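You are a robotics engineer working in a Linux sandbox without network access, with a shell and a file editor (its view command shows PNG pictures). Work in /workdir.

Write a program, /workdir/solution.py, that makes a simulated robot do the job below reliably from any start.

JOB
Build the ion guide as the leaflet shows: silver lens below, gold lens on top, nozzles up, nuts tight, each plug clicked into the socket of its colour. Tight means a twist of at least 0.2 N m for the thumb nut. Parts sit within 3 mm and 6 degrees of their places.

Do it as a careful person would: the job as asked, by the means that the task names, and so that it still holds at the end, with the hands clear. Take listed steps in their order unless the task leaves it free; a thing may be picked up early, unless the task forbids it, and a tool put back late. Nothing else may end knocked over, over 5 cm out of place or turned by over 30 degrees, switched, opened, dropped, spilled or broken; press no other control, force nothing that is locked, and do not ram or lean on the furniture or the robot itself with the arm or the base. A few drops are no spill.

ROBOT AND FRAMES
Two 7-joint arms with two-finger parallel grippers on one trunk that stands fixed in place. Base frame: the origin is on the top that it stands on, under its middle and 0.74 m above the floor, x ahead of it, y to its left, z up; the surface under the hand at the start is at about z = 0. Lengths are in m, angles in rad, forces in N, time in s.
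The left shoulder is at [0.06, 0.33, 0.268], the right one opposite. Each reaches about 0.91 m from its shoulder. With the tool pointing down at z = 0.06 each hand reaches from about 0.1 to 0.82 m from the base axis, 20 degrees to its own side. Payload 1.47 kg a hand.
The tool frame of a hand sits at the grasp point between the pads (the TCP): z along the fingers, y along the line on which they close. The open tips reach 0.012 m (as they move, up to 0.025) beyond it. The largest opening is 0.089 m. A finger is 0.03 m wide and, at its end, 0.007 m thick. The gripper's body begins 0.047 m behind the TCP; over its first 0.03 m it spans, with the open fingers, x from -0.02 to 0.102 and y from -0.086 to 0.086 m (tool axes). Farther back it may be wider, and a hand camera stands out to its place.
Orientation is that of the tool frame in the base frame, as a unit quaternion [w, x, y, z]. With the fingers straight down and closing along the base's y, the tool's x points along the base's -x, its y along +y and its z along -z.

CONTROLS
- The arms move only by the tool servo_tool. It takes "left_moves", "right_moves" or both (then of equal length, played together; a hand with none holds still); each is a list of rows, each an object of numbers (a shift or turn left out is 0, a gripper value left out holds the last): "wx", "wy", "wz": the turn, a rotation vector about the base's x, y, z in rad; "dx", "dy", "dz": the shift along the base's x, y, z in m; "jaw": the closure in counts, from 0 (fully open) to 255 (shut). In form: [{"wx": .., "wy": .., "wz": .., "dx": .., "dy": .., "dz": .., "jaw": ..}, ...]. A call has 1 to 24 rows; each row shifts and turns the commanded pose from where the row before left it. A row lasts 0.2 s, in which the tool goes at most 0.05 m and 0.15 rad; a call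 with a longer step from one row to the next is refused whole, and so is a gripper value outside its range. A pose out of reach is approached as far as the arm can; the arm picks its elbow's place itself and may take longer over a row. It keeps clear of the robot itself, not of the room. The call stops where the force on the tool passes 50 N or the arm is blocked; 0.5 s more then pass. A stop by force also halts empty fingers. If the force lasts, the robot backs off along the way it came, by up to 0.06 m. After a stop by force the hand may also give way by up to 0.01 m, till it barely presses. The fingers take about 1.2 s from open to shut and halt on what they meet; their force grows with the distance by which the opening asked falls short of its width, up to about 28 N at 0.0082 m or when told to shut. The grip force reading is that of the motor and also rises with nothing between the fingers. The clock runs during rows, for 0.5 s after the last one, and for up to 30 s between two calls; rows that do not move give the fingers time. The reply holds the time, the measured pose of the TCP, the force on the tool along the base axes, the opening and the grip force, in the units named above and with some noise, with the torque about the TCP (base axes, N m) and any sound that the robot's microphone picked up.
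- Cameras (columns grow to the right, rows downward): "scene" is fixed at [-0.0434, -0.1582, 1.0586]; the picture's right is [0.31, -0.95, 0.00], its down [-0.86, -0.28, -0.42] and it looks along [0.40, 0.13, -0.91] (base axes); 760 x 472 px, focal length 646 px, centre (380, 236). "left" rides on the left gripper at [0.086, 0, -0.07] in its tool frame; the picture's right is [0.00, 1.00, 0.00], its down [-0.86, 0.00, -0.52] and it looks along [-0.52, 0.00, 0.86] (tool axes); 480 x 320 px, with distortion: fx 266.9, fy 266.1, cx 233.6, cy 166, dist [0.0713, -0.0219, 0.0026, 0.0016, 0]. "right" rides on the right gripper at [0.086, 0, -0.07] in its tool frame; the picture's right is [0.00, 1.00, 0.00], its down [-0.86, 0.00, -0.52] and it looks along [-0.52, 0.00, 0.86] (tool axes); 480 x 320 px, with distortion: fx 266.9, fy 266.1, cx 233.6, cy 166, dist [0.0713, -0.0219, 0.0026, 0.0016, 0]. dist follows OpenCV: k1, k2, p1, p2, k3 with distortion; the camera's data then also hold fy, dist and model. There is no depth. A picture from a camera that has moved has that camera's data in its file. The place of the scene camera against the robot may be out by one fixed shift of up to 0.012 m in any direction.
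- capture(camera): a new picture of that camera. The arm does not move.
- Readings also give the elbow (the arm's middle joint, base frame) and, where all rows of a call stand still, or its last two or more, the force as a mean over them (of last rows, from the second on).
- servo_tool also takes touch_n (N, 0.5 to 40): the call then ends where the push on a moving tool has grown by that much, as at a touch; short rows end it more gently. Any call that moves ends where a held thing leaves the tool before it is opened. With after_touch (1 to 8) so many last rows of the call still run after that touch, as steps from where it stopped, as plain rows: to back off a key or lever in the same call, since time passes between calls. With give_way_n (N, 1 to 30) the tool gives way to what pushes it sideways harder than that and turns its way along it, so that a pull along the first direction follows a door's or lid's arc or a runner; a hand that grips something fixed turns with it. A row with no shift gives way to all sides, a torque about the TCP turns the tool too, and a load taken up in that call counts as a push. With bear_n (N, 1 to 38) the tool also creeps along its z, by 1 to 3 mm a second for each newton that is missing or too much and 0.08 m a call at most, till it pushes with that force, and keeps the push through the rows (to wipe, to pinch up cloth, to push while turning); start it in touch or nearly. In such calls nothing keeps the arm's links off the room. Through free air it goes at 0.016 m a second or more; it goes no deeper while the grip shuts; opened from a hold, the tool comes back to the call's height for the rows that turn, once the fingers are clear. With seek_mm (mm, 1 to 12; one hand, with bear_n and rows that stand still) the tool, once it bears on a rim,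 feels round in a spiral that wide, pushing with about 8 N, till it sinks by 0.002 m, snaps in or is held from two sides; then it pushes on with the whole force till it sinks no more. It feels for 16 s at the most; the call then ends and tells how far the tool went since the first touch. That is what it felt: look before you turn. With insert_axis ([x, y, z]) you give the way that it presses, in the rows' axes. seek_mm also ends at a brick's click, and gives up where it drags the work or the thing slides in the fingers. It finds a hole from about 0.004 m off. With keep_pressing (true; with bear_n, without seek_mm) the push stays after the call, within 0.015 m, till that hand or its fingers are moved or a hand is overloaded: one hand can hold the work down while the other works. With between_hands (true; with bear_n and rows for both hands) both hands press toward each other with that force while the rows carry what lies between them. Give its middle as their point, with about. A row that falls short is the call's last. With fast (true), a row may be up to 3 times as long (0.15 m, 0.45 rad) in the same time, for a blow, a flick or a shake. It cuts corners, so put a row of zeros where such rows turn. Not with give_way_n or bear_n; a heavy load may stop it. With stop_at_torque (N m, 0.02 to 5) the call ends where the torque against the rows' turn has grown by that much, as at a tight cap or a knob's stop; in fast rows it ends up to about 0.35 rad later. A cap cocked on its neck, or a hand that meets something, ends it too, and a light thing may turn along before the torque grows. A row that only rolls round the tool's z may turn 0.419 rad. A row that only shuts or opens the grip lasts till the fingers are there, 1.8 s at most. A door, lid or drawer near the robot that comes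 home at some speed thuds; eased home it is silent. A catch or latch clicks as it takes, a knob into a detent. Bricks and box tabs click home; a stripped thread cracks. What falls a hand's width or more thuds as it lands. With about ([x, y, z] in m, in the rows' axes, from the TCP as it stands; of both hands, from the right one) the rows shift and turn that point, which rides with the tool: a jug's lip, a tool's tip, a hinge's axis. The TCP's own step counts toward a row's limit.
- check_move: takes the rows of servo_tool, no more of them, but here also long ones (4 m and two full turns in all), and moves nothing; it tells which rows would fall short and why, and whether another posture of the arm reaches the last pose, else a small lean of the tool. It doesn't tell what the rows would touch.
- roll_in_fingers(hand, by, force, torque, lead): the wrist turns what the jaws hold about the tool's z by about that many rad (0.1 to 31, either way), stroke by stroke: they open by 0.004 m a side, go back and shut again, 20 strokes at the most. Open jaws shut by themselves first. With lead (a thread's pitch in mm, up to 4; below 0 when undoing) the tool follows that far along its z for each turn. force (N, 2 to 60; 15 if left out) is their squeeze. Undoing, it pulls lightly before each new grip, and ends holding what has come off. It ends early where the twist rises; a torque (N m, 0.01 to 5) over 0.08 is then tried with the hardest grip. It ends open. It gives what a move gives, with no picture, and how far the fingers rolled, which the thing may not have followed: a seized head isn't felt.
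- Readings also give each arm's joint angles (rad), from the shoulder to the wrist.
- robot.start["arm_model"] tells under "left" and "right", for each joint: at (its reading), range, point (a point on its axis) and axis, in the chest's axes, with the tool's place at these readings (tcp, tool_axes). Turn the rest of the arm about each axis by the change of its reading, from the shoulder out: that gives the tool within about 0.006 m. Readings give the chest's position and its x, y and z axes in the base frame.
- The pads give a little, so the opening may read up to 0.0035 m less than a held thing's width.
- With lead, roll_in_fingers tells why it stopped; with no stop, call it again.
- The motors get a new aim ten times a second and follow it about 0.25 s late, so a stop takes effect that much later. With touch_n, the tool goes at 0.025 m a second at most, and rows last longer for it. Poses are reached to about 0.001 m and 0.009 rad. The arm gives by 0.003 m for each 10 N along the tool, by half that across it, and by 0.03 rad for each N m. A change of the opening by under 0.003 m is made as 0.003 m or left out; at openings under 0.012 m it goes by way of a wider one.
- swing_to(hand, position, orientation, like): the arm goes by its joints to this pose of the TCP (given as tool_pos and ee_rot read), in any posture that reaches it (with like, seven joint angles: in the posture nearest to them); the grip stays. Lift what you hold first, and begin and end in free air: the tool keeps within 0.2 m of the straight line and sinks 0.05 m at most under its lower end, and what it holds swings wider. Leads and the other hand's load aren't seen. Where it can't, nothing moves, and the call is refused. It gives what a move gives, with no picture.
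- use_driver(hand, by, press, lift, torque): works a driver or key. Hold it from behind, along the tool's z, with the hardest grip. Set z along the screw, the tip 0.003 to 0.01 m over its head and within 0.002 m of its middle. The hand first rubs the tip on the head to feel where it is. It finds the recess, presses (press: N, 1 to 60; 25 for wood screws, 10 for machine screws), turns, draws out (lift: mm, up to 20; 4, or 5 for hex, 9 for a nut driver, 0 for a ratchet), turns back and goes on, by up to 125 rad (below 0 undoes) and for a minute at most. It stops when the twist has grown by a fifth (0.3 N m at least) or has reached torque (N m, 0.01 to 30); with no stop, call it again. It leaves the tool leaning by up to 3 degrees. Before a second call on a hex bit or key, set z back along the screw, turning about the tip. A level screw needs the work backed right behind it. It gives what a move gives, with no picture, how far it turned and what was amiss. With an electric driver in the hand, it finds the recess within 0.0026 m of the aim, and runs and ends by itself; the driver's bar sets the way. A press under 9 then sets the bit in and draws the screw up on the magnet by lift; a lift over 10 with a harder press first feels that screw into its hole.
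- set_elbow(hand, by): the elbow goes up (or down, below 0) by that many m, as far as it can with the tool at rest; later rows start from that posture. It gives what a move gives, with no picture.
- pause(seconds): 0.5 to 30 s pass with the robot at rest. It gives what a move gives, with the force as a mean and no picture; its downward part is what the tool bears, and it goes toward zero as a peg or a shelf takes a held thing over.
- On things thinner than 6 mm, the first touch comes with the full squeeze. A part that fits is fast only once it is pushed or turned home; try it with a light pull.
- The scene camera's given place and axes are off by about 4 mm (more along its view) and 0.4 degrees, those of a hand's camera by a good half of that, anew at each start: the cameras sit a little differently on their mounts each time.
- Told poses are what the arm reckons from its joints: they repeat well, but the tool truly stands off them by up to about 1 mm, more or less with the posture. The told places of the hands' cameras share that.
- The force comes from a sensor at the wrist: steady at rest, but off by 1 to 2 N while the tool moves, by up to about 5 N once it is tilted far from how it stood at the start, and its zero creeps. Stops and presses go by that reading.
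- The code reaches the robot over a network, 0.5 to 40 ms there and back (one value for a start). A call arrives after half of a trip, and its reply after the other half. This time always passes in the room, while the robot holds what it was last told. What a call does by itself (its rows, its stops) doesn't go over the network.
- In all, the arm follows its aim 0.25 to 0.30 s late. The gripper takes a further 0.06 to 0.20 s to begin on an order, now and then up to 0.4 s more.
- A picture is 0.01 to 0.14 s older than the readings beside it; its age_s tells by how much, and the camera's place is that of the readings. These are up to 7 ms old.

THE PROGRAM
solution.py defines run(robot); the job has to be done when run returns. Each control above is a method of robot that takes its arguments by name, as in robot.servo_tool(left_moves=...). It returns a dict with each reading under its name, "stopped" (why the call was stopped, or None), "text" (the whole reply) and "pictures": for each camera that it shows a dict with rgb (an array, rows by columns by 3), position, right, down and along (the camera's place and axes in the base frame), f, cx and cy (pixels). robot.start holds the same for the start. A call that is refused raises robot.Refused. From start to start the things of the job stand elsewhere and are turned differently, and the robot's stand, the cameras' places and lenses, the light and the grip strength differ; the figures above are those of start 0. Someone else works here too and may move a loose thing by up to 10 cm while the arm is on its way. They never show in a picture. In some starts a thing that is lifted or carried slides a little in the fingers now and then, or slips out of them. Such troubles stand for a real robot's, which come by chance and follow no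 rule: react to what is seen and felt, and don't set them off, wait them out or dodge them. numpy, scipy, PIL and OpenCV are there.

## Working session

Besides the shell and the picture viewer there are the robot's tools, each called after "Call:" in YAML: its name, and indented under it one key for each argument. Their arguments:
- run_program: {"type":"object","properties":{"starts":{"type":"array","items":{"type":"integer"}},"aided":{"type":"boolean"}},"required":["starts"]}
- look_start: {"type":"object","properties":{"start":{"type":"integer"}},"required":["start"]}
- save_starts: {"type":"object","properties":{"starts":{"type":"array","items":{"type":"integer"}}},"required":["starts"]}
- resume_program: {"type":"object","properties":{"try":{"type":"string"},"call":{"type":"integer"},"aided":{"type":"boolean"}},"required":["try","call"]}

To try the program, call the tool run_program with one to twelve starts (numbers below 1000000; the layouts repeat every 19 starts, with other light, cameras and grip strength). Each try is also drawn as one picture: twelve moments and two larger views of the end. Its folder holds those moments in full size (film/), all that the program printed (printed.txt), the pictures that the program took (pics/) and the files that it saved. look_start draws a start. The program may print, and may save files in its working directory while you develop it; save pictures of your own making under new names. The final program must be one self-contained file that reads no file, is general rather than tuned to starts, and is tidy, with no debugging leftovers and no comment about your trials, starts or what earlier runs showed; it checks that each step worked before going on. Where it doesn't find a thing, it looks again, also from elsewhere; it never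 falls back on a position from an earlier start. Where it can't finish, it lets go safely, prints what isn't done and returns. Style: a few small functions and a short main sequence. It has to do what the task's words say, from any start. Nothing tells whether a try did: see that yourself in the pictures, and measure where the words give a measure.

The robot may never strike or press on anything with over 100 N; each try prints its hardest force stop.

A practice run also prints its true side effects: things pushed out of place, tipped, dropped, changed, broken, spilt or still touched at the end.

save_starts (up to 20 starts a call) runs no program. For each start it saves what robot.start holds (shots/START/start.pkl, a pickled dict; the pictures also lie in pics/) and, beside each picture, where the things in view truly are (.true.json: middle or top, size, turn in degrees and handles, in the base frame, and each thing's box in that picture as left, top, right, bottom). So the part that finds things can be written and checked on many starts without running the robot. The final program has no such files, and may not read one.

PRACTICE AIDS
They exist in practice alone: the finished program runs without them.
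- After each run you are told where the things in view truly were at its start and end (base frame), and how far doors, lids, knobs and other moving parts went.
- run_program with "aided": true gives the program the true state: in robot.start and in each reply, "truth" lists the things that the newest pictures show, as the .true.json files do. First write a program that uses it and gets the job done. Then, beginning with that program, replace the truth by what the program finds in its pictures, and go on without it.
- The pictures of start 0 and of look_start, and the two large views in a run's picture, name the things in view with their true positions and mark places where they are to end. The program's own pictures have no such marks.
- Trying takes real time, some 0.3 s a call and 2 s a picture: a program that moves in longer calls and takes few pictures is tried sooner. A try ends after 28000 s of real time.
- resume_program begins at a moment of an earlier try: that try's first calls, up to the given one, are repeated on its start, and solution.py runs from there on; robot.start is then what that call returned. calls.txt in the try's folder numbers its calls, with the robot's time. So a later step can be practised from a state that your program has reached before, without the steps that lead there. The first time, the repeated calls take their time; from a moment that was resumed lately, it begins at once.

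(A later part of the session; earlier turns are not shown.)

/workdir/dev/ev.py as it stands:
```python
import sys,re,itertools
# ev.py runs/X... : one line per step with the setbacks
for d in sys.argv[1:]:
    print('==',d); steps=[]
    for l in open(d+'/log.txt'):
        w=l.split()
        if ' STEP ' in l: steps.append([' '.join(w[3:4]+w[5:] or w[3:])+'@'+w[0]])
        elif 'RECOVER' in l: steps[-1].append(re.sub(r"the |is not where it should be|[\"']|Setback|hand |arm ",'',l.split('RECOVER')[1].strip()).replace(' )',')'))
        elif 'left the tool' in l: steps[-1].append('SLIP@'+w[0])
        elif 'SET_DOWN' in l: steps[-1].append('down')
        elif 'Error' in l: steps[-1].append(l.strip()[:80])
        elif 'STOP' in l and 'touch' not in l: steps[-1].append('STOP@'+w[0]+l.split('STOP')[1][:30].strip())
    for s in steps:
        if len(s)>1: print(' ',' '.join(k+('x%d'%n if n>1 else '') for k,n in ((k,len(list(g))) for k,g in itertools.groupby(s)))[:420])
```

Call:
run_program:
  starts: [105,107,108,109,110,112,113,95,96,97,98,99]
  aided: true

```text
start 105: the program ran to its end; ended at 1414 s after 800 calls; force stops 0; side effects: none; picture: runs/028_start105/film.png
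truly, at the start (base frame, m): guide flange middle [0.301, -0.092, 0.089], turned -92.0 degrees; entrance lens middle [0.286, 0.08, 0.021], turned -87.0 degrees; exit lens middle [0.366, 0.085, 0.021], turned -87.0 degrees; rod yoke middle [0.215, -0.242, 0.005], turned 83.0 degrees; lens spacer middle [0.133, 0.032, 0.006], turned -2.0 degrees; lens spacer middle [0.376, 0.219, 0.006], turned -101.0 degrees; lens spacer middle [0.147, -0.206, 0.006], turned -118.0 degrees; pole rod middle [0.404, -0.252, 0.057], turned -92.0 degrees; pole rod middle [0.403, -0.298, 0.057], turned -92.0 degrees; pole rod middle [0.401, -0.344, 0.057], turned -92.0 degrees; pole rod middle [0.4, -0.39, 0.057], turned -92.0 degrees; thumb nut middle [0.474, -0.373, 0.01], turned 150.0 degrees; thumb nut middle [0.368, -0.479, 0.01], turned -121.0 degrees; red shorting plug middle [0.293, -0.232, 0.007], turned 100.0 degrees; blue shorting plug middle [0.445, -0.165, 0.007], turned 32.0 degrees; ion guide leaflet middle [0.59, -0.128, 0.133], turned -90.0 degrees
truly, at the end (base frame, m): guide flange middle [0.301, -0.092, 0.089], turned -93.0 degrees; entrance lens middle [0.301, -0.092, 0.024], turned -92.0 degrees; exit lens middle [0.301, -0.091, 0.161], turned -93.0 degrees; rod yoke middle [0.301, -0.092, 0.139], turned 87.0 degrees; rod yoke middle [0.301, -0.092, 0.039], turned 87.0 degrees; lens spacer middle [0.299, -0.137, 0.028], turned -98.0 degrees; lens spacer middle [0.298, -0.137, 0.15], turned -130.0 degrees; pole rod middle [0.291, -0.081, 0.089], turned -17.0 degrees; pole rod middle [0.312, -0.082, 0.089], turned -3.0 degrees; pole rod middle [0.29, -0.102, 0.089], turned 87.0 degrees; pole rod middle [0.311, -0.103, 0.089], turned -33.0 degrees; thumb nut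 middle [0.299, -0.137, 0.169], turned 91.0 degrees; thumb nut middle [0.303, -0.047, 0.169], turned 46.0 degrees; red shorting plug middle [0.254, -0.064, 0.036], turned 117.0 degrees; blue shorting plug middle [0.252, -0.116, 0.036], turned 117.0 degrees; plug stand middle [0.295, -0.415, 0.007], turned -90.0 degrees

start 107: the program ran to its end; ended at 1236 s after 675 calls; force stops 0; side effects: none; picture: runs/028_start107/film.png
truly, at the start (base frame, m): guide flange middle [0.306, -0.089, 0.089], turned -175.0 degrees; entrance lens middle [0.278, 0.102, 0.021], turned -85.0 degrees; exit lens middle [0.358, 0.108, 0.021], turned -85.0 degrees; rod yoke middle [0.148, -0.048, 0.005], turned 178.0 degrees; rod yoke middle [0.225, -0.274, 0.005], turned -118.0 degrees; lens spacer middle [0.172, 0.089, 0.006], turned 67.0 degrees; lens spacer middle [0.266, 0.298, 0.006], turned 90.0 degrees; lens spacer middle [0.507, 0.189, 0.006], turned 165.0 degrees; lens spacer middle [0.095, 0.073, 0.006], turned 73.0 degrees; pole rod middle [0.402, -0.22, 0.057], turned -73.0 degrees; pole rod middle [0.415, -0.264, 0.057], turned -73.0 degrees; pole rod middle [0.428, -0.308, 0.057], turned -73.0 degrees; pole rod middle [0.442, -0.352, 0.057], turned -73.0 degrees; thumb nut middle [0.191, -0.157, 0.01], turned 144.0 degrees; thumb nut middle [0.442, -0.465, 0.01], turned 179.0 degrees; red shorting plug middle [0.341, -0.297, 0.007], turned 38.0 degrees
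truly, at the end (base frame, m): guide flange middle [0.306, -0.089, 0.089], turned -176.0 degrees; entrance lens middle [0.306, -0.089, 0.024], turned -176.0 degrees; exit lens middle [0.306, -0.088, 0.161], turned -176.0 degrees; rod yoke middle [0.306, -0.089, 0.039], turned -176.0 degrees; rod yoke middle [0.306, -0.089, 0.139], turned 4.0 degrees; lens spacer middle [0.261, -0.092, 0.15], turned -177.0 degrees; pole rod middle [0.296, -0.1, 0.089], turned -161.0 degrees; pole rod middle [0.294, -0.08, 0.089], turned 94.0 degrees; pole rod middle [0.317, -0.099, 0.089], turned -161.0 degrees; pole rod middle [0.316, -0.078, 0.089], turned -56.0 degrees; thumb nut middle [0.351, -0.086, 0.169], turned 34.0 degrees; thumb nut middle [0.261, -0.092, 0.169], turned -135.0 degrees; red shorting plug middle [0.328, -0.039, 0.036], turned 49.0 degrees; blue shorting plug middle [0.276, -0.043, 0.036], turned 19.0 degrees; plug stand middle [0.295, -0.415, 0.007], turned -90.0 degrees; rod stand middle [0.421, -0.286, 0.012], turned -73.0 degrees

start 108: the program ran to its end; ended at 1528 s after 852 calls; force stops 0; side effects: none; picture: runs/028_start108/film.png
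truly, at the start (base frame, m): guide flange middle [0.218, 0.094, 0.089], turned 165.0 degrees; entrance lens middle [0.331, 0.317, 0.021], turned -101.0 degrees; exit lens middle [0.409, 0.302, 0.021], turned -101.0 degrees; rod yoke middle [0.232, 0.507, 0.005], turned -119.0 degrees; rod yoke middle [0.128, -0.078, 0.005], turned 18.0 degrees; lens spacer middle [0.109, 0.246, 0.006], turned 60.0 degrees; lens spacer middle [0.392, 0.529, 0.006], turned -33.0 degrees; lens spacer middle [0.419, 0.119, 0.006], turned 74.0 degrees; lens spacer middle [0.255, 0.377, 0.006], turned -166.0 degrees; pole rod middle [0.398, -0.104, 0.057], turned -99.0 degrees; pole rod middle [0.391, -0.15, 0.057], turned -99.0 degrees; pole rod middle [0.384, -0.195, 0.057], turned -99.0 degrees; pole rod middle [0.378, -0.241, 0.057], turned -99.0 degrees; thumb nut middle [0.374, 0.083, 0.01], turned 103.0 degrees; thumb nut middle [0.127, -0.191, 0.01], turned 21.0 degrees; red shorting plug middle [0.281, -0.093, 0.007], turned 159.0 degrees
truly, at the end (base frame, m): guide flange middle [0.22, 0.096, 0.089], turned 166.0 degrees; entrance lens middle [0.22, 0.096, 0.024], turned 166.0 degrees; exit lens middle [0.221, 0.097, 0.161], turned 166.0 degrees; rod yoke middle [0.22, 0.096, 0.039], turned 166.0 degrees; rod yoke middle [0.22, 0.096, 0.139], turned 167.0 degrees; lens spacer middle [0.176, 0.107, 0.15], turned 46.0 degrees; pole rod middle [0.207, 0.089, 0.089], turned 31.0 degrees; pole rod middle [0.212, 0.109, 0.089], turned 47.0 degrees; pole rod middle [0.228, 0.083, 0.089], turned 34.0 degrees; pole rod middle [0.233, 0.104, 0.089], turned 1.0 degrees; thumb nut middle [0.176, 0.107, 0.17], turned 100.0 degrees; thumb nut middle [0.264, 0.086, 0.169], turned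 136.0 degrees; red shorting plug middle [0.257, 0.137, 0.036], turned 30.0 degrees; blue shorting plug middle [0.206, 0.149, 0.036], turned 15.0 degrees; lens rest middle [0.37, 0.309, 0.008], turned -101.0 degrees

start 109: the program ran to its end; ended at 1034 s after 657 calls; force stops 4, the hardest at 107 N; side effects: none; picture: runs/028_start109/film.png
truly, at the start (base frame, m): guide flange middle [0.341, 0.133, 0.089], turned 12.0 degrees; entrance lens middle [0.27, 0.355, 0.021], turned -100.0 degrees; exit lens middle [0.349, 0.341, 0.021], turned -100.0 degrees; rod yoke middle [0.171, 0.075, 0.005], turned -85.0 degrees; lens spacer middle [-0.001, 0.257, 0.006], turned 7.0 degrees; lens spacer middle [0.19, 0.232, 0.006], turned -36.0 degrees; lens spacer middle [0.223, 0.543, 0.006], turned 42.0 degrees; pole rod middle [0.322, 0.008, 0.057], turned -80.0 degrees; pole rod middle [0.331, -0.037, 0.057], turned -80.0 degrees; pole rod middle [0.339, -0.082, 0.057], turned -80.0 degrees; pole rod middle [0.347, -0.127, 0.057], turned -80.0 degrees; thumb nut middle [0.385, -0.192, 0.01], turned -102.0 degrees; thumb nut middle [0.411, -0.111, 0.01], turned 160.0 degrees; red shorting plug middle [0.11, 0.014, 0.007], turned 88.0 degrees; blue shorting plug middle [0.252, 0.025, 0.007], turned -32.0 degrees; ion guide leaflet middle [0.536, 0.142, 0.133], turned -89.0 degrees
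truly, at the end (base frame, m): guide flange middle [0.341, 0.133, 0.089], turned 12.0 degrees; entrance lens middle [0.341, 0.133, 0.024], turned 12.0 degrees; exit lens middle [0.349, 0.341, 0.021], turned -100.0 degrees; rod yoke middle [0.341, 0.134, 0.039], turned 12.0 degrees; rod yoke middle [0.171, 0.075, 0.005], turned -85.0 degrees; lens spacer middle [-0.001, 0.257, 0.006], turned 7.0 degrees; lens spacer middle [0.091, 0.426, 0.006], turned 3.0 degrees; pole rod middle [0.322, 0.008, 0.057], turned -80.0 degrees; pole rod middle [0.331, -0.037, 0.057], turned -80.0 degrees; pole rod middle [0.339, -0.082, 0.057], turned -80.0 degrees; pole rod middle [0.403, 0.092, 0.03], turned -120.0 degrees; thumb nut middle [0.385, -0.192, 0.01], turned -102.0 degrees; thumb nut middle [0.411, -0.111, 0.01], turned 160.0 degrees; red shorting plug middle [0.325, 0.081, 0.036], turned -4.0 degrees; blue shorting plug middle [0.376, 0.092, 0.036], turned -76.0 degrees; lens rest middle [0.309, 0.348, 0.008], turned -100.0 degrees
Not finished: no rod can be reached. Not mounted: gold lens, yoke, nut, nut, spacer, spacer, rod, rod, rod, rod. The nuts are not both tight.

start 110: the program ran to its end; ended at 1432 s after 762 calls; force stops 0; side effects: none; picture: runs/028_start110/film.png
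truly, at the start (base frame, m): guide flange middle [0.359, -0.111, 0.089], turned 169.0 degrees; entrance lens middle [0.335, 0.094, 0.021], turned -97.0 degrees; exit lens middle [0.415, 0.084, 0.021], turned -97.0 degrees; rod yoke middle [0.228, -0.081, 0.005], turned -89.0 degrees; rod yoke middle [0.127, -0.206, 0.005], turned -155.0 degrees; lens spacer middle [0.192, 0.035, 0.006], turned 104.0 degrees; pole rod middle [0.385, -0.253, 0.057], turned -68.0 degrees; pole rod middle [0.402, -0.296, 0.057], turned -68.0 degrees; pole rod middle [0.419, -0.339, 0.057], turned -68.0 degrees; pole rod middle [0.436, -0.381, 0.057], turned -68.0 degrees; thumb nut middle [0.305, -0.522, 0.01], turned -10.0 degrees; thumb nut middle [0.194, -0.416, 0.01], turned 31.0 degrees; red shorting plug middle [0.553, -0.374, 0.007], turned 11.0 degrees; blue shorting plug middle [0.203, -0.335, 0.007], turned 45.0 degrees; ion guide leaflet middle [0.587, -0.135, 0.133], turned -91.0 degrees; rod stand middle [0.41, -0.317, 0.012], turned -68.0 degrees
truly, at the end (base frame, m): guide flange middle [0.358, -0.111, 0.089], turned 169.0 degrees; entrance lens middle [0.358, -0.111, 0.024], turned 169.0 degrees; exit lens middle [0.359, -0.111, 0.161], turned 169.0 degrees; rod yoke middle [0.358, -0.111, 0.039], turned -11.0 degrees; rod yoke middle [0.359, -0.111, 0.139], turned 169.0 degrees; pole rod middle [0.346, -0.119, 0.089], turned -161.0 degrees; pole rod middle [0.35, -0.099, 0.089], turned 94.0 degrees; pole rod middle [0.367, -0.123, 0.089], turned -161.0 degrees; pole rod middle [0.371, -0.103, 0.089], turned -56.0 degrees; thumb nut middle [0.403, -0.12, 0.169], turned -24.0 degrees; thumb nut middle [0.314, -0.102, 0.17], turned 147.0 degrees; red shorting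 plug middle [0.393, -0.069, 0.036], turned 35.0 degrees; blue shorting plug middle [0.342, -0.059, 0.036], turned 109.0 degrees; plug stand middle [0.295, -0.415, 0.007], turned -90.0 degrees; rod stand middle [0.409, -0.318, 0.012], turned -67.0 degrees

start 112: the program ran to its end; ended at 466 s after 313 calls; force stops 0; side effects: none; picture: runs/028_start112/film.png
truly, at the start (base frame, m): guide flange middle [0.402, -0.115, 0.089], turned 170.0 degrees; entrance lens middle [0.347, 0.088, 0.021], turned -104.0 degrees; exit lens middle [0.425, 0.069, 0.021], turned -104.0 degrees; rod yoke middle [0.361, 0.293, 0.005], turned 22.0 degrees; rod yoke middle [0.08, -0.179, 0.005], turned 114.0 degrees; lens spacer middle [0.172, 0.356, 0.006], turned -159.0 degrees; lens spacer middle [0.073, 0.223, 0.006], turned -139.0 degrees; lens spacer middle [0.243, 0.201, 0.006], turned 145.0 degrees; lens spacer middle [0.211, 0.111, 0.006], turned -159.0 degrees; pole rod middle [0.403, -0.234, 0.057], turned -93.0 degrees; pole rod middle [0.4, -0.28, 0.057], turned -93.0 degrees; pole rod middle [0.398, -0.326, 0.057], turned -93.0 degrees; pole rod middle [0.395, -0.372, 0.057], turned -93.0 degrees; thumb nut middle [0.279, -0.313, 0.01], turned -60.0 degrees; thumb nut middle [0.205, -0.172, 0.01], turned -107.0 degrees; red shorting plug middle [0.466, -0.337, 0.007], turned -139.0 degrees
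truly, at the end (base frame, m): guide flange middle [0.402, -0.115, 0.089], turned 170.0 degrees; entrance lens middle [0.347, 0.088, 0.021], turned -104.0 degrees; exit lens middle [0.425, 0.069, 0.021], turned -104.0 degrees; rod yoke middle [0.361, 0.293, 0.005], turned 22.0 degrees; rod yoke middle [0.08, -0.179, 0.005], turned 114.0 degrees; lens spacer middle [0.172, 0.356, 0.006], turned -159.0 degrees; lens spacer middle [0.073, 0.223, 0.006], turned -139.0 degrees; lens spacer middle [0.243, 0.201, 0.006], turned 145.0 degrees; lens spacer middle [0.211, 0.111, 0.006], turned -159.0 degrees; pole rod middle [0.403, -0.234, 0.057], turned -93.0 degrees; pole rod middle [0.4, -0.28, 0.057], turned -93.0 degrees; pole rod middle [0.398, -0.326, 0.057], turned -93.0 degrees; pole rod middle [0.395, -0.372, 0.057], turned -93.0 degrees; thumb nut middle [0.279, -0.313, 0.01], turned -60.0 degrees; thumb nut middle [0.205, -0.172, 0.01], turned -107.0 degrees; red shorting plug middle [0.466, -0.337, 0.007], turned -139.0 degrees
Not finished: no red plug can be reached. Not mounted: gold lens, yoke, yoke, silver lens, nut, nut, spacer, spacer, spacer, spacer, red plug, blue plug, rod, rod, rod, rod. The nuts are not both tight.

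start 113: the program ran to its end; ended at 470 s after 305 calls; force stops 0; side effects: none; picture: runs/028_start113/film.png
truly, at the start (base frame, m): guide flange middle [0.359, -0.126, 0.089], turned -18.0 degrees; entrance lens middle [0.288, 0.102, 0.021], turned -90.0 degrees; exit lens middle [0.368, 0.101, 0.021], turned -90.0 degrees; rod yoke middle [0.128, -0.033, 0.005], turned -31.0 degrees; rod yoke middle [0.197, -0.463, 0.005], turned -88.0 degrees; lens spacer middle [0.27, 0.359, 0.006], turned -87.0 degrees; lens spacer middle [0.237, 0.233, 0.006], turned -80.0 degrees; lens spacer middle [0.354, 0.208, 0.006], turned 113.0 degrees; pole rod middle [0.408, -0.299, 0.057], turned -99.0 degrees; pole rod middle [0.401, -0.344, 0.057], turned -99.0 degrees; pole rod middle [0.394, -0.39, 0.057], turned -99.0 degrees; pole rod middle [0.388, -0.435, 0.057], turned -99.0 degrees; thumb nut middle [0.117, -0.437, 0.01], turned -61.0 degrees; thumb nut middle [0.316, -0.493, 0.01], turned 1.0 degrees; red shorting plug middle [0.198, -0.368, 0.007], turned 149.0 degrees; blue shorting plug middle [0.269, -0.497, 0.007], turned 106.0 degrees
truly, at the end (base frame, m): guide flange middle [0.359, -0.126, 0.089], turned -18.0 degrees; entrance lens middle [0.36, -0.126, 0.024], turned 161.0 degrees; exit lens middle [0.368, 0.101, 0.021], turned -90.0 degrees; rod yoke middle [0.128, -0.033, 0.005], turned -31.0 degrees; rod yoke middle [0.197, -0.463, 0.005], turned -88.0 degrees; lens spacer middle [0.27, 0.359, 0.006], turned -87.0 degrees; lens spacer middle [0.237, 0.233, 0.006], turned -80.0 degrees; lens spacer middle [0.354, 0.208, 0.006], turned 113.0 degrees; lens spacer middle [0.357, -0.082, 0.024], turned 77.0 degrees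; pole rod middle [0.408, -0.299, 0.057], turned -99.0 degrees; pole rod middle [0.401, -0.344, 0.057], turned -99.0 degrees; pole rod middle [0.394, -0.39, 0.057], turned -99.0 degrees; pole rod middle [0.388, -0.435, 0.057], turned -99.0 degrees; thumb nut middle [0.117, -0.437, 0.01], turned -61.0 degrees; thumb nut middle [0.316, -0.493, 0.01], turned 1.0 degrees; red shorting plug middle [0.32, -0.163, 0.036], turned -79.0 degrees
Not finished: no spacer can be reached. Not mounted: gold lens, yoke, yoke, nut, nut, spacer, spacer, spacer, spacer, rod, rod, rod, rod. The nuts are not both tight.

start 95: the program ran to its end; ended at 1300 s after 687 calls; force stops 0; side effects: none; picture: runs/028_start95/film.png
truly, at the start (base frame, m): guide flange middle [0.32, 0.009, 0.089], turned 99.0 degrees; entrance lens middle [0.345, 0.221, 0.021], turned -97.0 degrees; exit lens middle [0.424, 0.211, 0.021], turned -97.0 degrees; rod yoke middle [0.178, 0.043, 0.005], turned -91.0 degrees; rod yoke middle [0.182, -0.19, 0.005], turned -122.0 degrees; lens spacer middle [0.14, 0.394, 0.006], turned 72.0 degrees; lens spacer middle [0.242, 0.39, 0.006], turned 128.0 degrees; lens spacer middle [0.042, 0.202, 0.006], turned -164.0 degrees; lens spacer middle [0.135, 0.21, 0.006], turned 52.0 degrees; pole rod middle [0.38, -0.113, 0.057], turned -84.0 degrees; pole rod middle [0.385, -0.159, 0.057], turned -84.0 degrees; pole rod middle [0.39, -0.204, 0.057], turned -84.0 degrees; pole rod middle [0.395, -0.25, 0.057], turned -84.0 degrees; thumb nut middle [0.375, -0.337, 0.01], turned -83.0 degrees; thumb nut middle [0.334, -0.458, 0.01], turned -26.0 degrees; red shorting plug middle [0.316, -0.391, 0.007], turned 26.0 degrees
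truly, at the end (base frame, m): guide flange middle [0.32, 0.009, 0.089], turned 99.0 degrees; entrance lens middle [0.32, 0.009, 0.024], turned -81.0 degrees; exit lens middle [0.32, 0.009, 0.161], turned -81.0 degrees; rod yoke middle [0.319, 0.009, 0.039], turned -81.0 degrees; rod yoke middle [0.32, 0.009, 0.139], turned 99.0 degrees; lens spacer middle [0.327, -0.035, 0.028], turned 144.0 degrees; pole rod middle [0.332, 0.0, 0.089], turned -97.0 degrees; pole rod middle [0.311, -0.003, 0.089], turned 174.0 degrees; pole rod middle [0.328, 0.021, 0.089], turned -96.0 degrees; pole rod middle [0.307, 0.018, 0.089], turned -36.0 degrees; thumb nut middle [0.326, -0.036, 0.169], turned -157.0 degrees; thumb nut middle [0.313, 0.053, 0.17], turned -144.0 degrees; red shorting plug middle [0.371, -0.009, 0.036], turned -37.0 degrees; blue shorting plug middle [0.363, 0.042, 0.036], turned -51.0 degrees; plug stand middle [0.295, -0.315, 0.007], turned -90.0 degrees

start 96: the program ran to its end; ended at 1519 s after 854 calls; force stops 0; side effects: none; picture: runs/028_start96/film.png
truly, at the start (base frame, m): guide flange middle [0.283, -0.01, 0.089], turned -96.0 degrees; entrance lens middle [0.33, 0.185, 0.021], turned -90.0 degrees; exit lens middle [0.41, 0.185, 0.021], turned -90.0 degrees; rod yoke middle [0.2, 0.292, 0.005], turned 176.0 degrees; rod yoke middle [0.127, -0.215, 0.005], turned -9.0 degrees; lens spacer middle [0.252, 0.213, 0.006], turned 104.0 degrees; lens spacer middle [0.123, -0.027, 0.006], turned -173.0 degrees; lens spacer middle [0.184, 0.447, 0.006], turned 77.0 degrees; lens spacer middle [0.385, 0.006, 0.006], turned 53.0 degrees; pole rod middle [0.433, -0.142, 0.057], turned -102.0 degrees; pole rod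 middle [0.423, -0.187, 0.057], turned -102.0 degrees; pole rod middle [0.413, -0.232, 0.057], turned -102.0 degrees; pole rod middle [0.403, -0.277, 0.057], turned -102.0 degrees; thumb nut middle [0.445, -0.393, 0.01], turned 66.0 degrees; thumb nut middle [0.25, -0.172, 0.01], turned -115.0 degrees; red shorting plug middle [0.188, -0.424, 0.007], turned -98.0 degrees
truly, at the end (base frame, m): guide flange middle [0.283, -0.01, 0.089], turned -96.0 degrees; entrance lens middle [0.282, -0.01, 0.024], turned 84.0 degrees; exit lens middle [0.282, -0.009, 0.161], turned -96.0 degrees; rod yoke middle [0.283, -0.009, 0.039], turned 84.0 degrees; rod yoke middle [0.282, -0.009, 0.139], turned 84.0 degrees; lens spacer middle [0.278, -0.055, 0.028], turned 62.0 degrees; lens spacer middle [0.278, -0.054, 0.15], turned -97.0 degrees; pole rod middle [0.292, -0.021, 0.089], turned -125.0 degrees; pole rod middle [0.271, -0.019, 0.089], turned 144.0 degrees; pole rod middle [0.294, 0.0, 0.089], turned -122.0 degrees; pole rod middle [0.273, 0.002, 0.089], turned -51.0 degrees; thumb nut middle [0.278, -0.054, 0.169], turned 98.0 degrees; thumb nut middle [0.287, 0.035, 0.169], turned 105.0 degrees; red shorting plug middle [0.237, 0.021, 0.036], turned -132.0 degrees; blue shorting plug middle [0.232, -0.031, 0.036], turned 152.0 degrees; plug stand middle [0.295, -0.315, 0.007], turned -90.0 degrees

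start 97: the program ran to its end; ended at 1347 s after 711 calls; force stops 0; side effects: none; picture: runs/028_start97/film.png
truly, at the start (base frame, m): guide flange middle [0.278, 0.085, 0.089], turned -93.0 degrees; entrance lens middle [0.292, 0.268, 0.021], turned -80.0 degrees; exit lens middle [0.371, 0.281, 0.021], turned -80.0 degrees; rod yoke middle [0.045, 0.172, 0.005], turned 93.0 degrees; rod yoke middle [0.281, -0.064, 0.005], turned -178.0 degrees; lens spacer middle [0.168, 0.093, 0.006], turned 75.0 degrees; lens spacer middle [0.454, 0.425, 0.006], turned -126.0 degrees; lens spacer middle [0.279, 0.427, 0.006], turned -41.0 degrees; lens spacer middle [0.32, 0.538, 0.006], turned -138.0 degrees; pole rod middle [0.397, -0.039, 0.057], turned -93.0 degrees; pole rod middle [0.395, -0.085, 0.057], turned -93.0 degrees; pole rod middle [0.392, -0.131, 0.057], turned -93.0 degrees; pole rod middle [0.39, -0.177, 0.057], turned -93.0 degrees; thumb nut middle [0.055, -0.101, 0.01], turned -173.0 degrees; thumb nut middle [0.319, -0.306, 0.01], turned 28.0 degrees; red shorting plug middle [0.234, -0.236, 0.007], turned 49.0 degrees
truly, at the end (base frame, m): guide flange middle [0.279, 0.086, 0.089], turned -92.0 degrees; entrance lens middle [0.279, 0.085, 0.024], turned -92.0 degrees; exit lens middle [0.279, 0.086, 0.161], turned -92.0 degrees; rod yoke middle [0.279, 0.085, 0.139], turned 88.0 degrees; rod yoke middle [0.279, 0.085, 0.039], turned -92.0 degrees; lens spacer middle [0.277, 0.041, 0.15], turned 11.0 degrees; lens spacer middle [0.277, 0.041, 0.028], turned 125.0 degrees; pole rod middle [0.269, 0.096, 0.089], turned 148.0 degrees; pole rod middle [0.29, 0.095, 0.089], turned -47.0 degrees; pole rod middle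 [0.268, 0.075, 0.089], turned 53.0 degrees; pole rod middle [0.289, 0.074, 0.089], turned -62.0 degrees; thumb nut middle [0.28, 0.131, 0.169], turned 46.0 degrees; thumb nut middle [0.278, 0.041, 0.17], turned 58.0 degrees; red shorting plug middle [0.232, 0.113, 0.036], turned -137.0 degrees; blue shorting plug middle [0.23, 0.061, 0.036], turned -136.0 degrees; lens rest middle [0.331, 0.275, 0.008], turned -80.0 degrees

start 98: the program ran to its end; ended at 1339 s after 749 calls; force stops 0; side effects: none; picture: runs/028_start98/film.png
truly, at the start (base frame, m): guide flange middle [0.306, 0.029, 0.089], turned -87.0 degrees; entrance lens middle [0.328, 0.204, 0.021], turned -87.0 degrees; exit lens middle [0.408, 0.208, 0.021], turned -87.0 degrees; rod yoke middle [0.529, 0.273, 0.005], turned 12.0 degrees; rod yoke middle [0.094, -0.066, 0.005], turned -84.0 degrees; lens spacer middle [0.079, 0.221, 0.006], turned -81.0 degrees; lens spacer middle [0.237, 0.354, 0.006], turned 67.0 degrees; lens spacer middle [0.21, 0.151, 0.006], turned 170.0 degrees; lens spacer middle [0.204, 0.249, 0.006], turned -14.0 degrees; pole rod middle [0.407, -0.174, 0.057], turned -104.0 degrees; pole rod middle [0.396, -0.219, 0.057], turned -104.0 degrees; pole rod middle [0.384, -0.264, 0.057], turned -104.0 degrees; pole rod middle [0.373, -0.308, 0.057], turned -104.0 degrees; thumb nut middle [0.335, -0.092, 0.01], turned -124.0 degrees; thumb nut middle [0.304, -0.408, 0.01], turned -66.0 degrees; red shorting plug middle [0.204, -0.051, 0.007], turned 119.0 degrees
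truly, at the end (base frame, m): guide flange middle [0.306, 0.029, 0.089], turned -87.0 degrees; entrance lens middle [0.306, 0.029, 0.024], turned -87.0 degrees; exit lens middle [0.305, 0.029, 0.161], turned -87.0 degrees; rod yoke middle [0.305, 0.029, 0.039], turned -87.0 degrees; rod yoke middle [0.305, 0.029, 0.139], turned -87.0 degrees; lens spacer middle [0.307, -0.015, 0.15], turned 68.0 degrees; lens spacer middle [0.307, -0.016, 0.028], turned -66.0 degrees; pole rod middle [0.294, 0.039, 0.089], turned -42.0 degrees; pole rod middle [0.315, 0.04, 0.089], turned -32.0 degrees; pole rod middle [0.296, 0.018, 0.089], turned 63.0 degrees; pole rod middle [0.316, 0.019, 0.089], turned -57.0 degrees; thumb nut middle [0.303, 0.074, 0.169], turned 94.0 degrees; thumb nut middle [0.308, -0.016, 0.17], turned 15.0 degrees; red shorting plug middle [0.256, 0.053, 0.036], turned 137.0 degrees; blue shorting plug middle [0.259, 0.001, 0.036], turned -147.0 degrees; plug stand middle [0.295, -0.315, 0.007], turned -90.0 degrees

start 99: the program ran to its end; ended at 1313 s after 698 calls; force stops 0; side effects: none; picture: runs/028_start99/film.png
truly, at the start (base frame, m): guide flange middle [0.318, -0.112, 0.089], turned -107.0 degrees; entrance lens middle [0.345, 0.128, 0.021], turned -104.0 degrees; exit lens middle [0.422, 0.108, 0.021], turned -104.0 degrees; rod yoke middle [0.115, -0.087, 0.005], turned -174.0 degrees; rod yoke middle [0.037, -0.447, 0.005], turned -25.0 degrees; lens spacer middle [0.21, 0.151, 0.006], turned -45.0 degrees; lens spacer middle [0.263, 0.144, 0.006], turned 72.0 degrees; lens spacer middle [0.116, 0.027, 0.006], turned 131.0 degrees; lens spacer middle [0.258, 0.3, 0.006], turned 165.0 degrees; pole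 rod middle [0.403, -0.306, 0.057], turned -102.0 degrees; pole rod middle [0.393, -0.351, 0.057], turned -102.0 degrees; pole rod middle [0.384, -0.396, 0.057], turned -102.0 degrees; pole rod middle [0.374, -0.441, 0.057], turned -102.0 degrees; thumb nut middle [0.239, -0.409, 0.01], turned -32.0 degrees; thumb nut middle [0.003, -0.255, 0.01], turned -98.0 degrees; red shorting plug middle [0.244, -0.315, 0.007], turned -25.0 degrees
truly, at the end (base frame, m): guide flange middle [0.317, -0.113, 0.089], turned -107.0 degrees; entrance lens middle [0.317, -0.113, 0.024], turned -107.0 degrees; exit lens middle [0.317, -0.112, 0.161], turned -107.0 degrees; rod yoke middle [0.317, -0.113, 0.039], turned -107.0 degrees; rod yoke middle [0.317, -0.113, 0.139], turned 73.0 degrees; lens spacer middle [0.304, -0.155, 0.15], turned -2.0 degrees; lens spacer middle [0.304, -0.155, 0.028], turned -144.0 degrees; pole rod middle [0.31, -0.1, 0.089], turned -32.0 degrees; pole rod middle [0.33, -0.106, 0.089], turned -32.0 degrees; pole rod middle [0.304, -0.12, 0.089], turned 73.0 degrees; pole rod middle [0.324, -0.126, 0.089], turned -47.0 degrees; thumb nut middle [0.304, -0.156, 0.169], turned 67.0 degrees; thumb nut middle [0.33, -0.069, 0.169], turned 157.0 degrees; red shorting plug middle [0.279, -0.074, 0.036], turned 97.0 degrees; blue shorting plug middle [0.264, -0.124, 0.036], turned 132.0 degrees; plug stand middle [0.295, -0.415, 0.007], turned -90.0 degrees
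```

```bash
cd /workdir; cp -r src old/src_028; python dev/ev.py runs/028* | cut -c1-400; grep -n "force" runs/028_start109/log.txt | grep -v "touch" | cut -c1-300 | head -20
```

```text
== runs/028_start105
  1 blue plug@133 down
  10 yoke@424 Blocked(left cant get down there)x2 Missing(yoke)x2 down
== runs/028_start107
  0 red plug@105 down
== runs/028_start108
  0 red plug@105 down
  1 blue plug@148 down
  4 spacer@252 Missing(spacer)
  12 spacer@559 Missing(spacer)x2
== runs/028_start109
  0 red plug@105 down
  3 spacer@213 SLIP@225 Missing(spacer) down
  6 rod@389 Missing(rod)x2 Blocked(left found no way)x3 Missing(rod) Blocked(no rod can be reached)
== runs/028_start110
  0 red plug@105 down
  1 blue plug@150 down
  10 yoke@440 Blocked(left found no way) down
  11 spacer@490 Blocked(right cant get down there)
  15 nut@615 Missing(nut)
== runs/028_start112
  0 red plug@105 Missing(red plug)x4 Blocked(no red plug can be reached)
== runs/028_start113
  3 spacer@190 SLIP@204 Missing(spacer)x2
== runs/028_start95
  0 red plug@105 down
  1 blue plug@149 down
== runs/028_start96
  0 red plug@105 Blocked(right cant get down there) Blocked(left cant get down there)x2 down Blocked(right cant get down there) down
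  1 blue plug@163 Blocked(left found no way)
  5 yoke@288 down
  10 yoke@455 down Missing(yoke)
  13 gold lens@619 SLIP@629 Missing(gold lens) down
== runs/028_start97
  0 red plug@105 down
  1 blue plug@150 down
  10 yoke@441 down
  14 nut@582 Blocked(left found no way)x2
== runs/028_start98
  10 yoke@413 Blocked(left found no way) down
  11 spacer@464 Blocked(right cant get down there)
  14 nut@559 Blocked(left did not get through) Missing(nut)
== runs/028_start99
  0 red plug@105 down
  1 blue plug@149 down
  10 yoke@441 down
427:598 925    . swing l    -> [576.2 485.3 370.2] F [-6.9, -0.4, 2.2] Tz -0.13 w 0.016 stopped (left hand): the force on the tool passed its limit at 50 N (the readings are from {'stops so far': '1, the hardest at 50 N', 'stopped (left hand)': 'the force on the tool passed its limit at 50 N (the re
429:600 928    . swing l    -> [590.3 481.5 368.6] F [-2.4, 0.3, 1.3] Tz 0.04 w 0.016 stopped (left hand): the force on the tool passed its limit at 107 N (the readings are fro {'stops so far': '2, the hardest at 107 N', 'stopped (left hand)': 'the force on the tool passed its limit at 107 N (the re
439:604 956    . swing l    -> [648.  449.7 387. ] F [-1.6, 0.2, 1.9] Tz 0.03 w 0.0165 stopped (left hand): the force on the tool passed its limit at 50 N (the readings are from {'stops so far': '3, the hardest at 107 N', 'stopped (left hand)': 'the force on the tool passed its limit at 50 N (the re
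441:606 960    . swing l    -> [611.3 463.8 366.5] F [0.9, 0.2, 2.1] Tz -0.01 w 0.016 stopped (left hand): the force on the tool passed its limit at 50 N (the readings are from {'stops so far': '4, the hardest at 107 N', 'stopped (left hand)': 'the force on the tool passed its limit at 50 N (the rea
```

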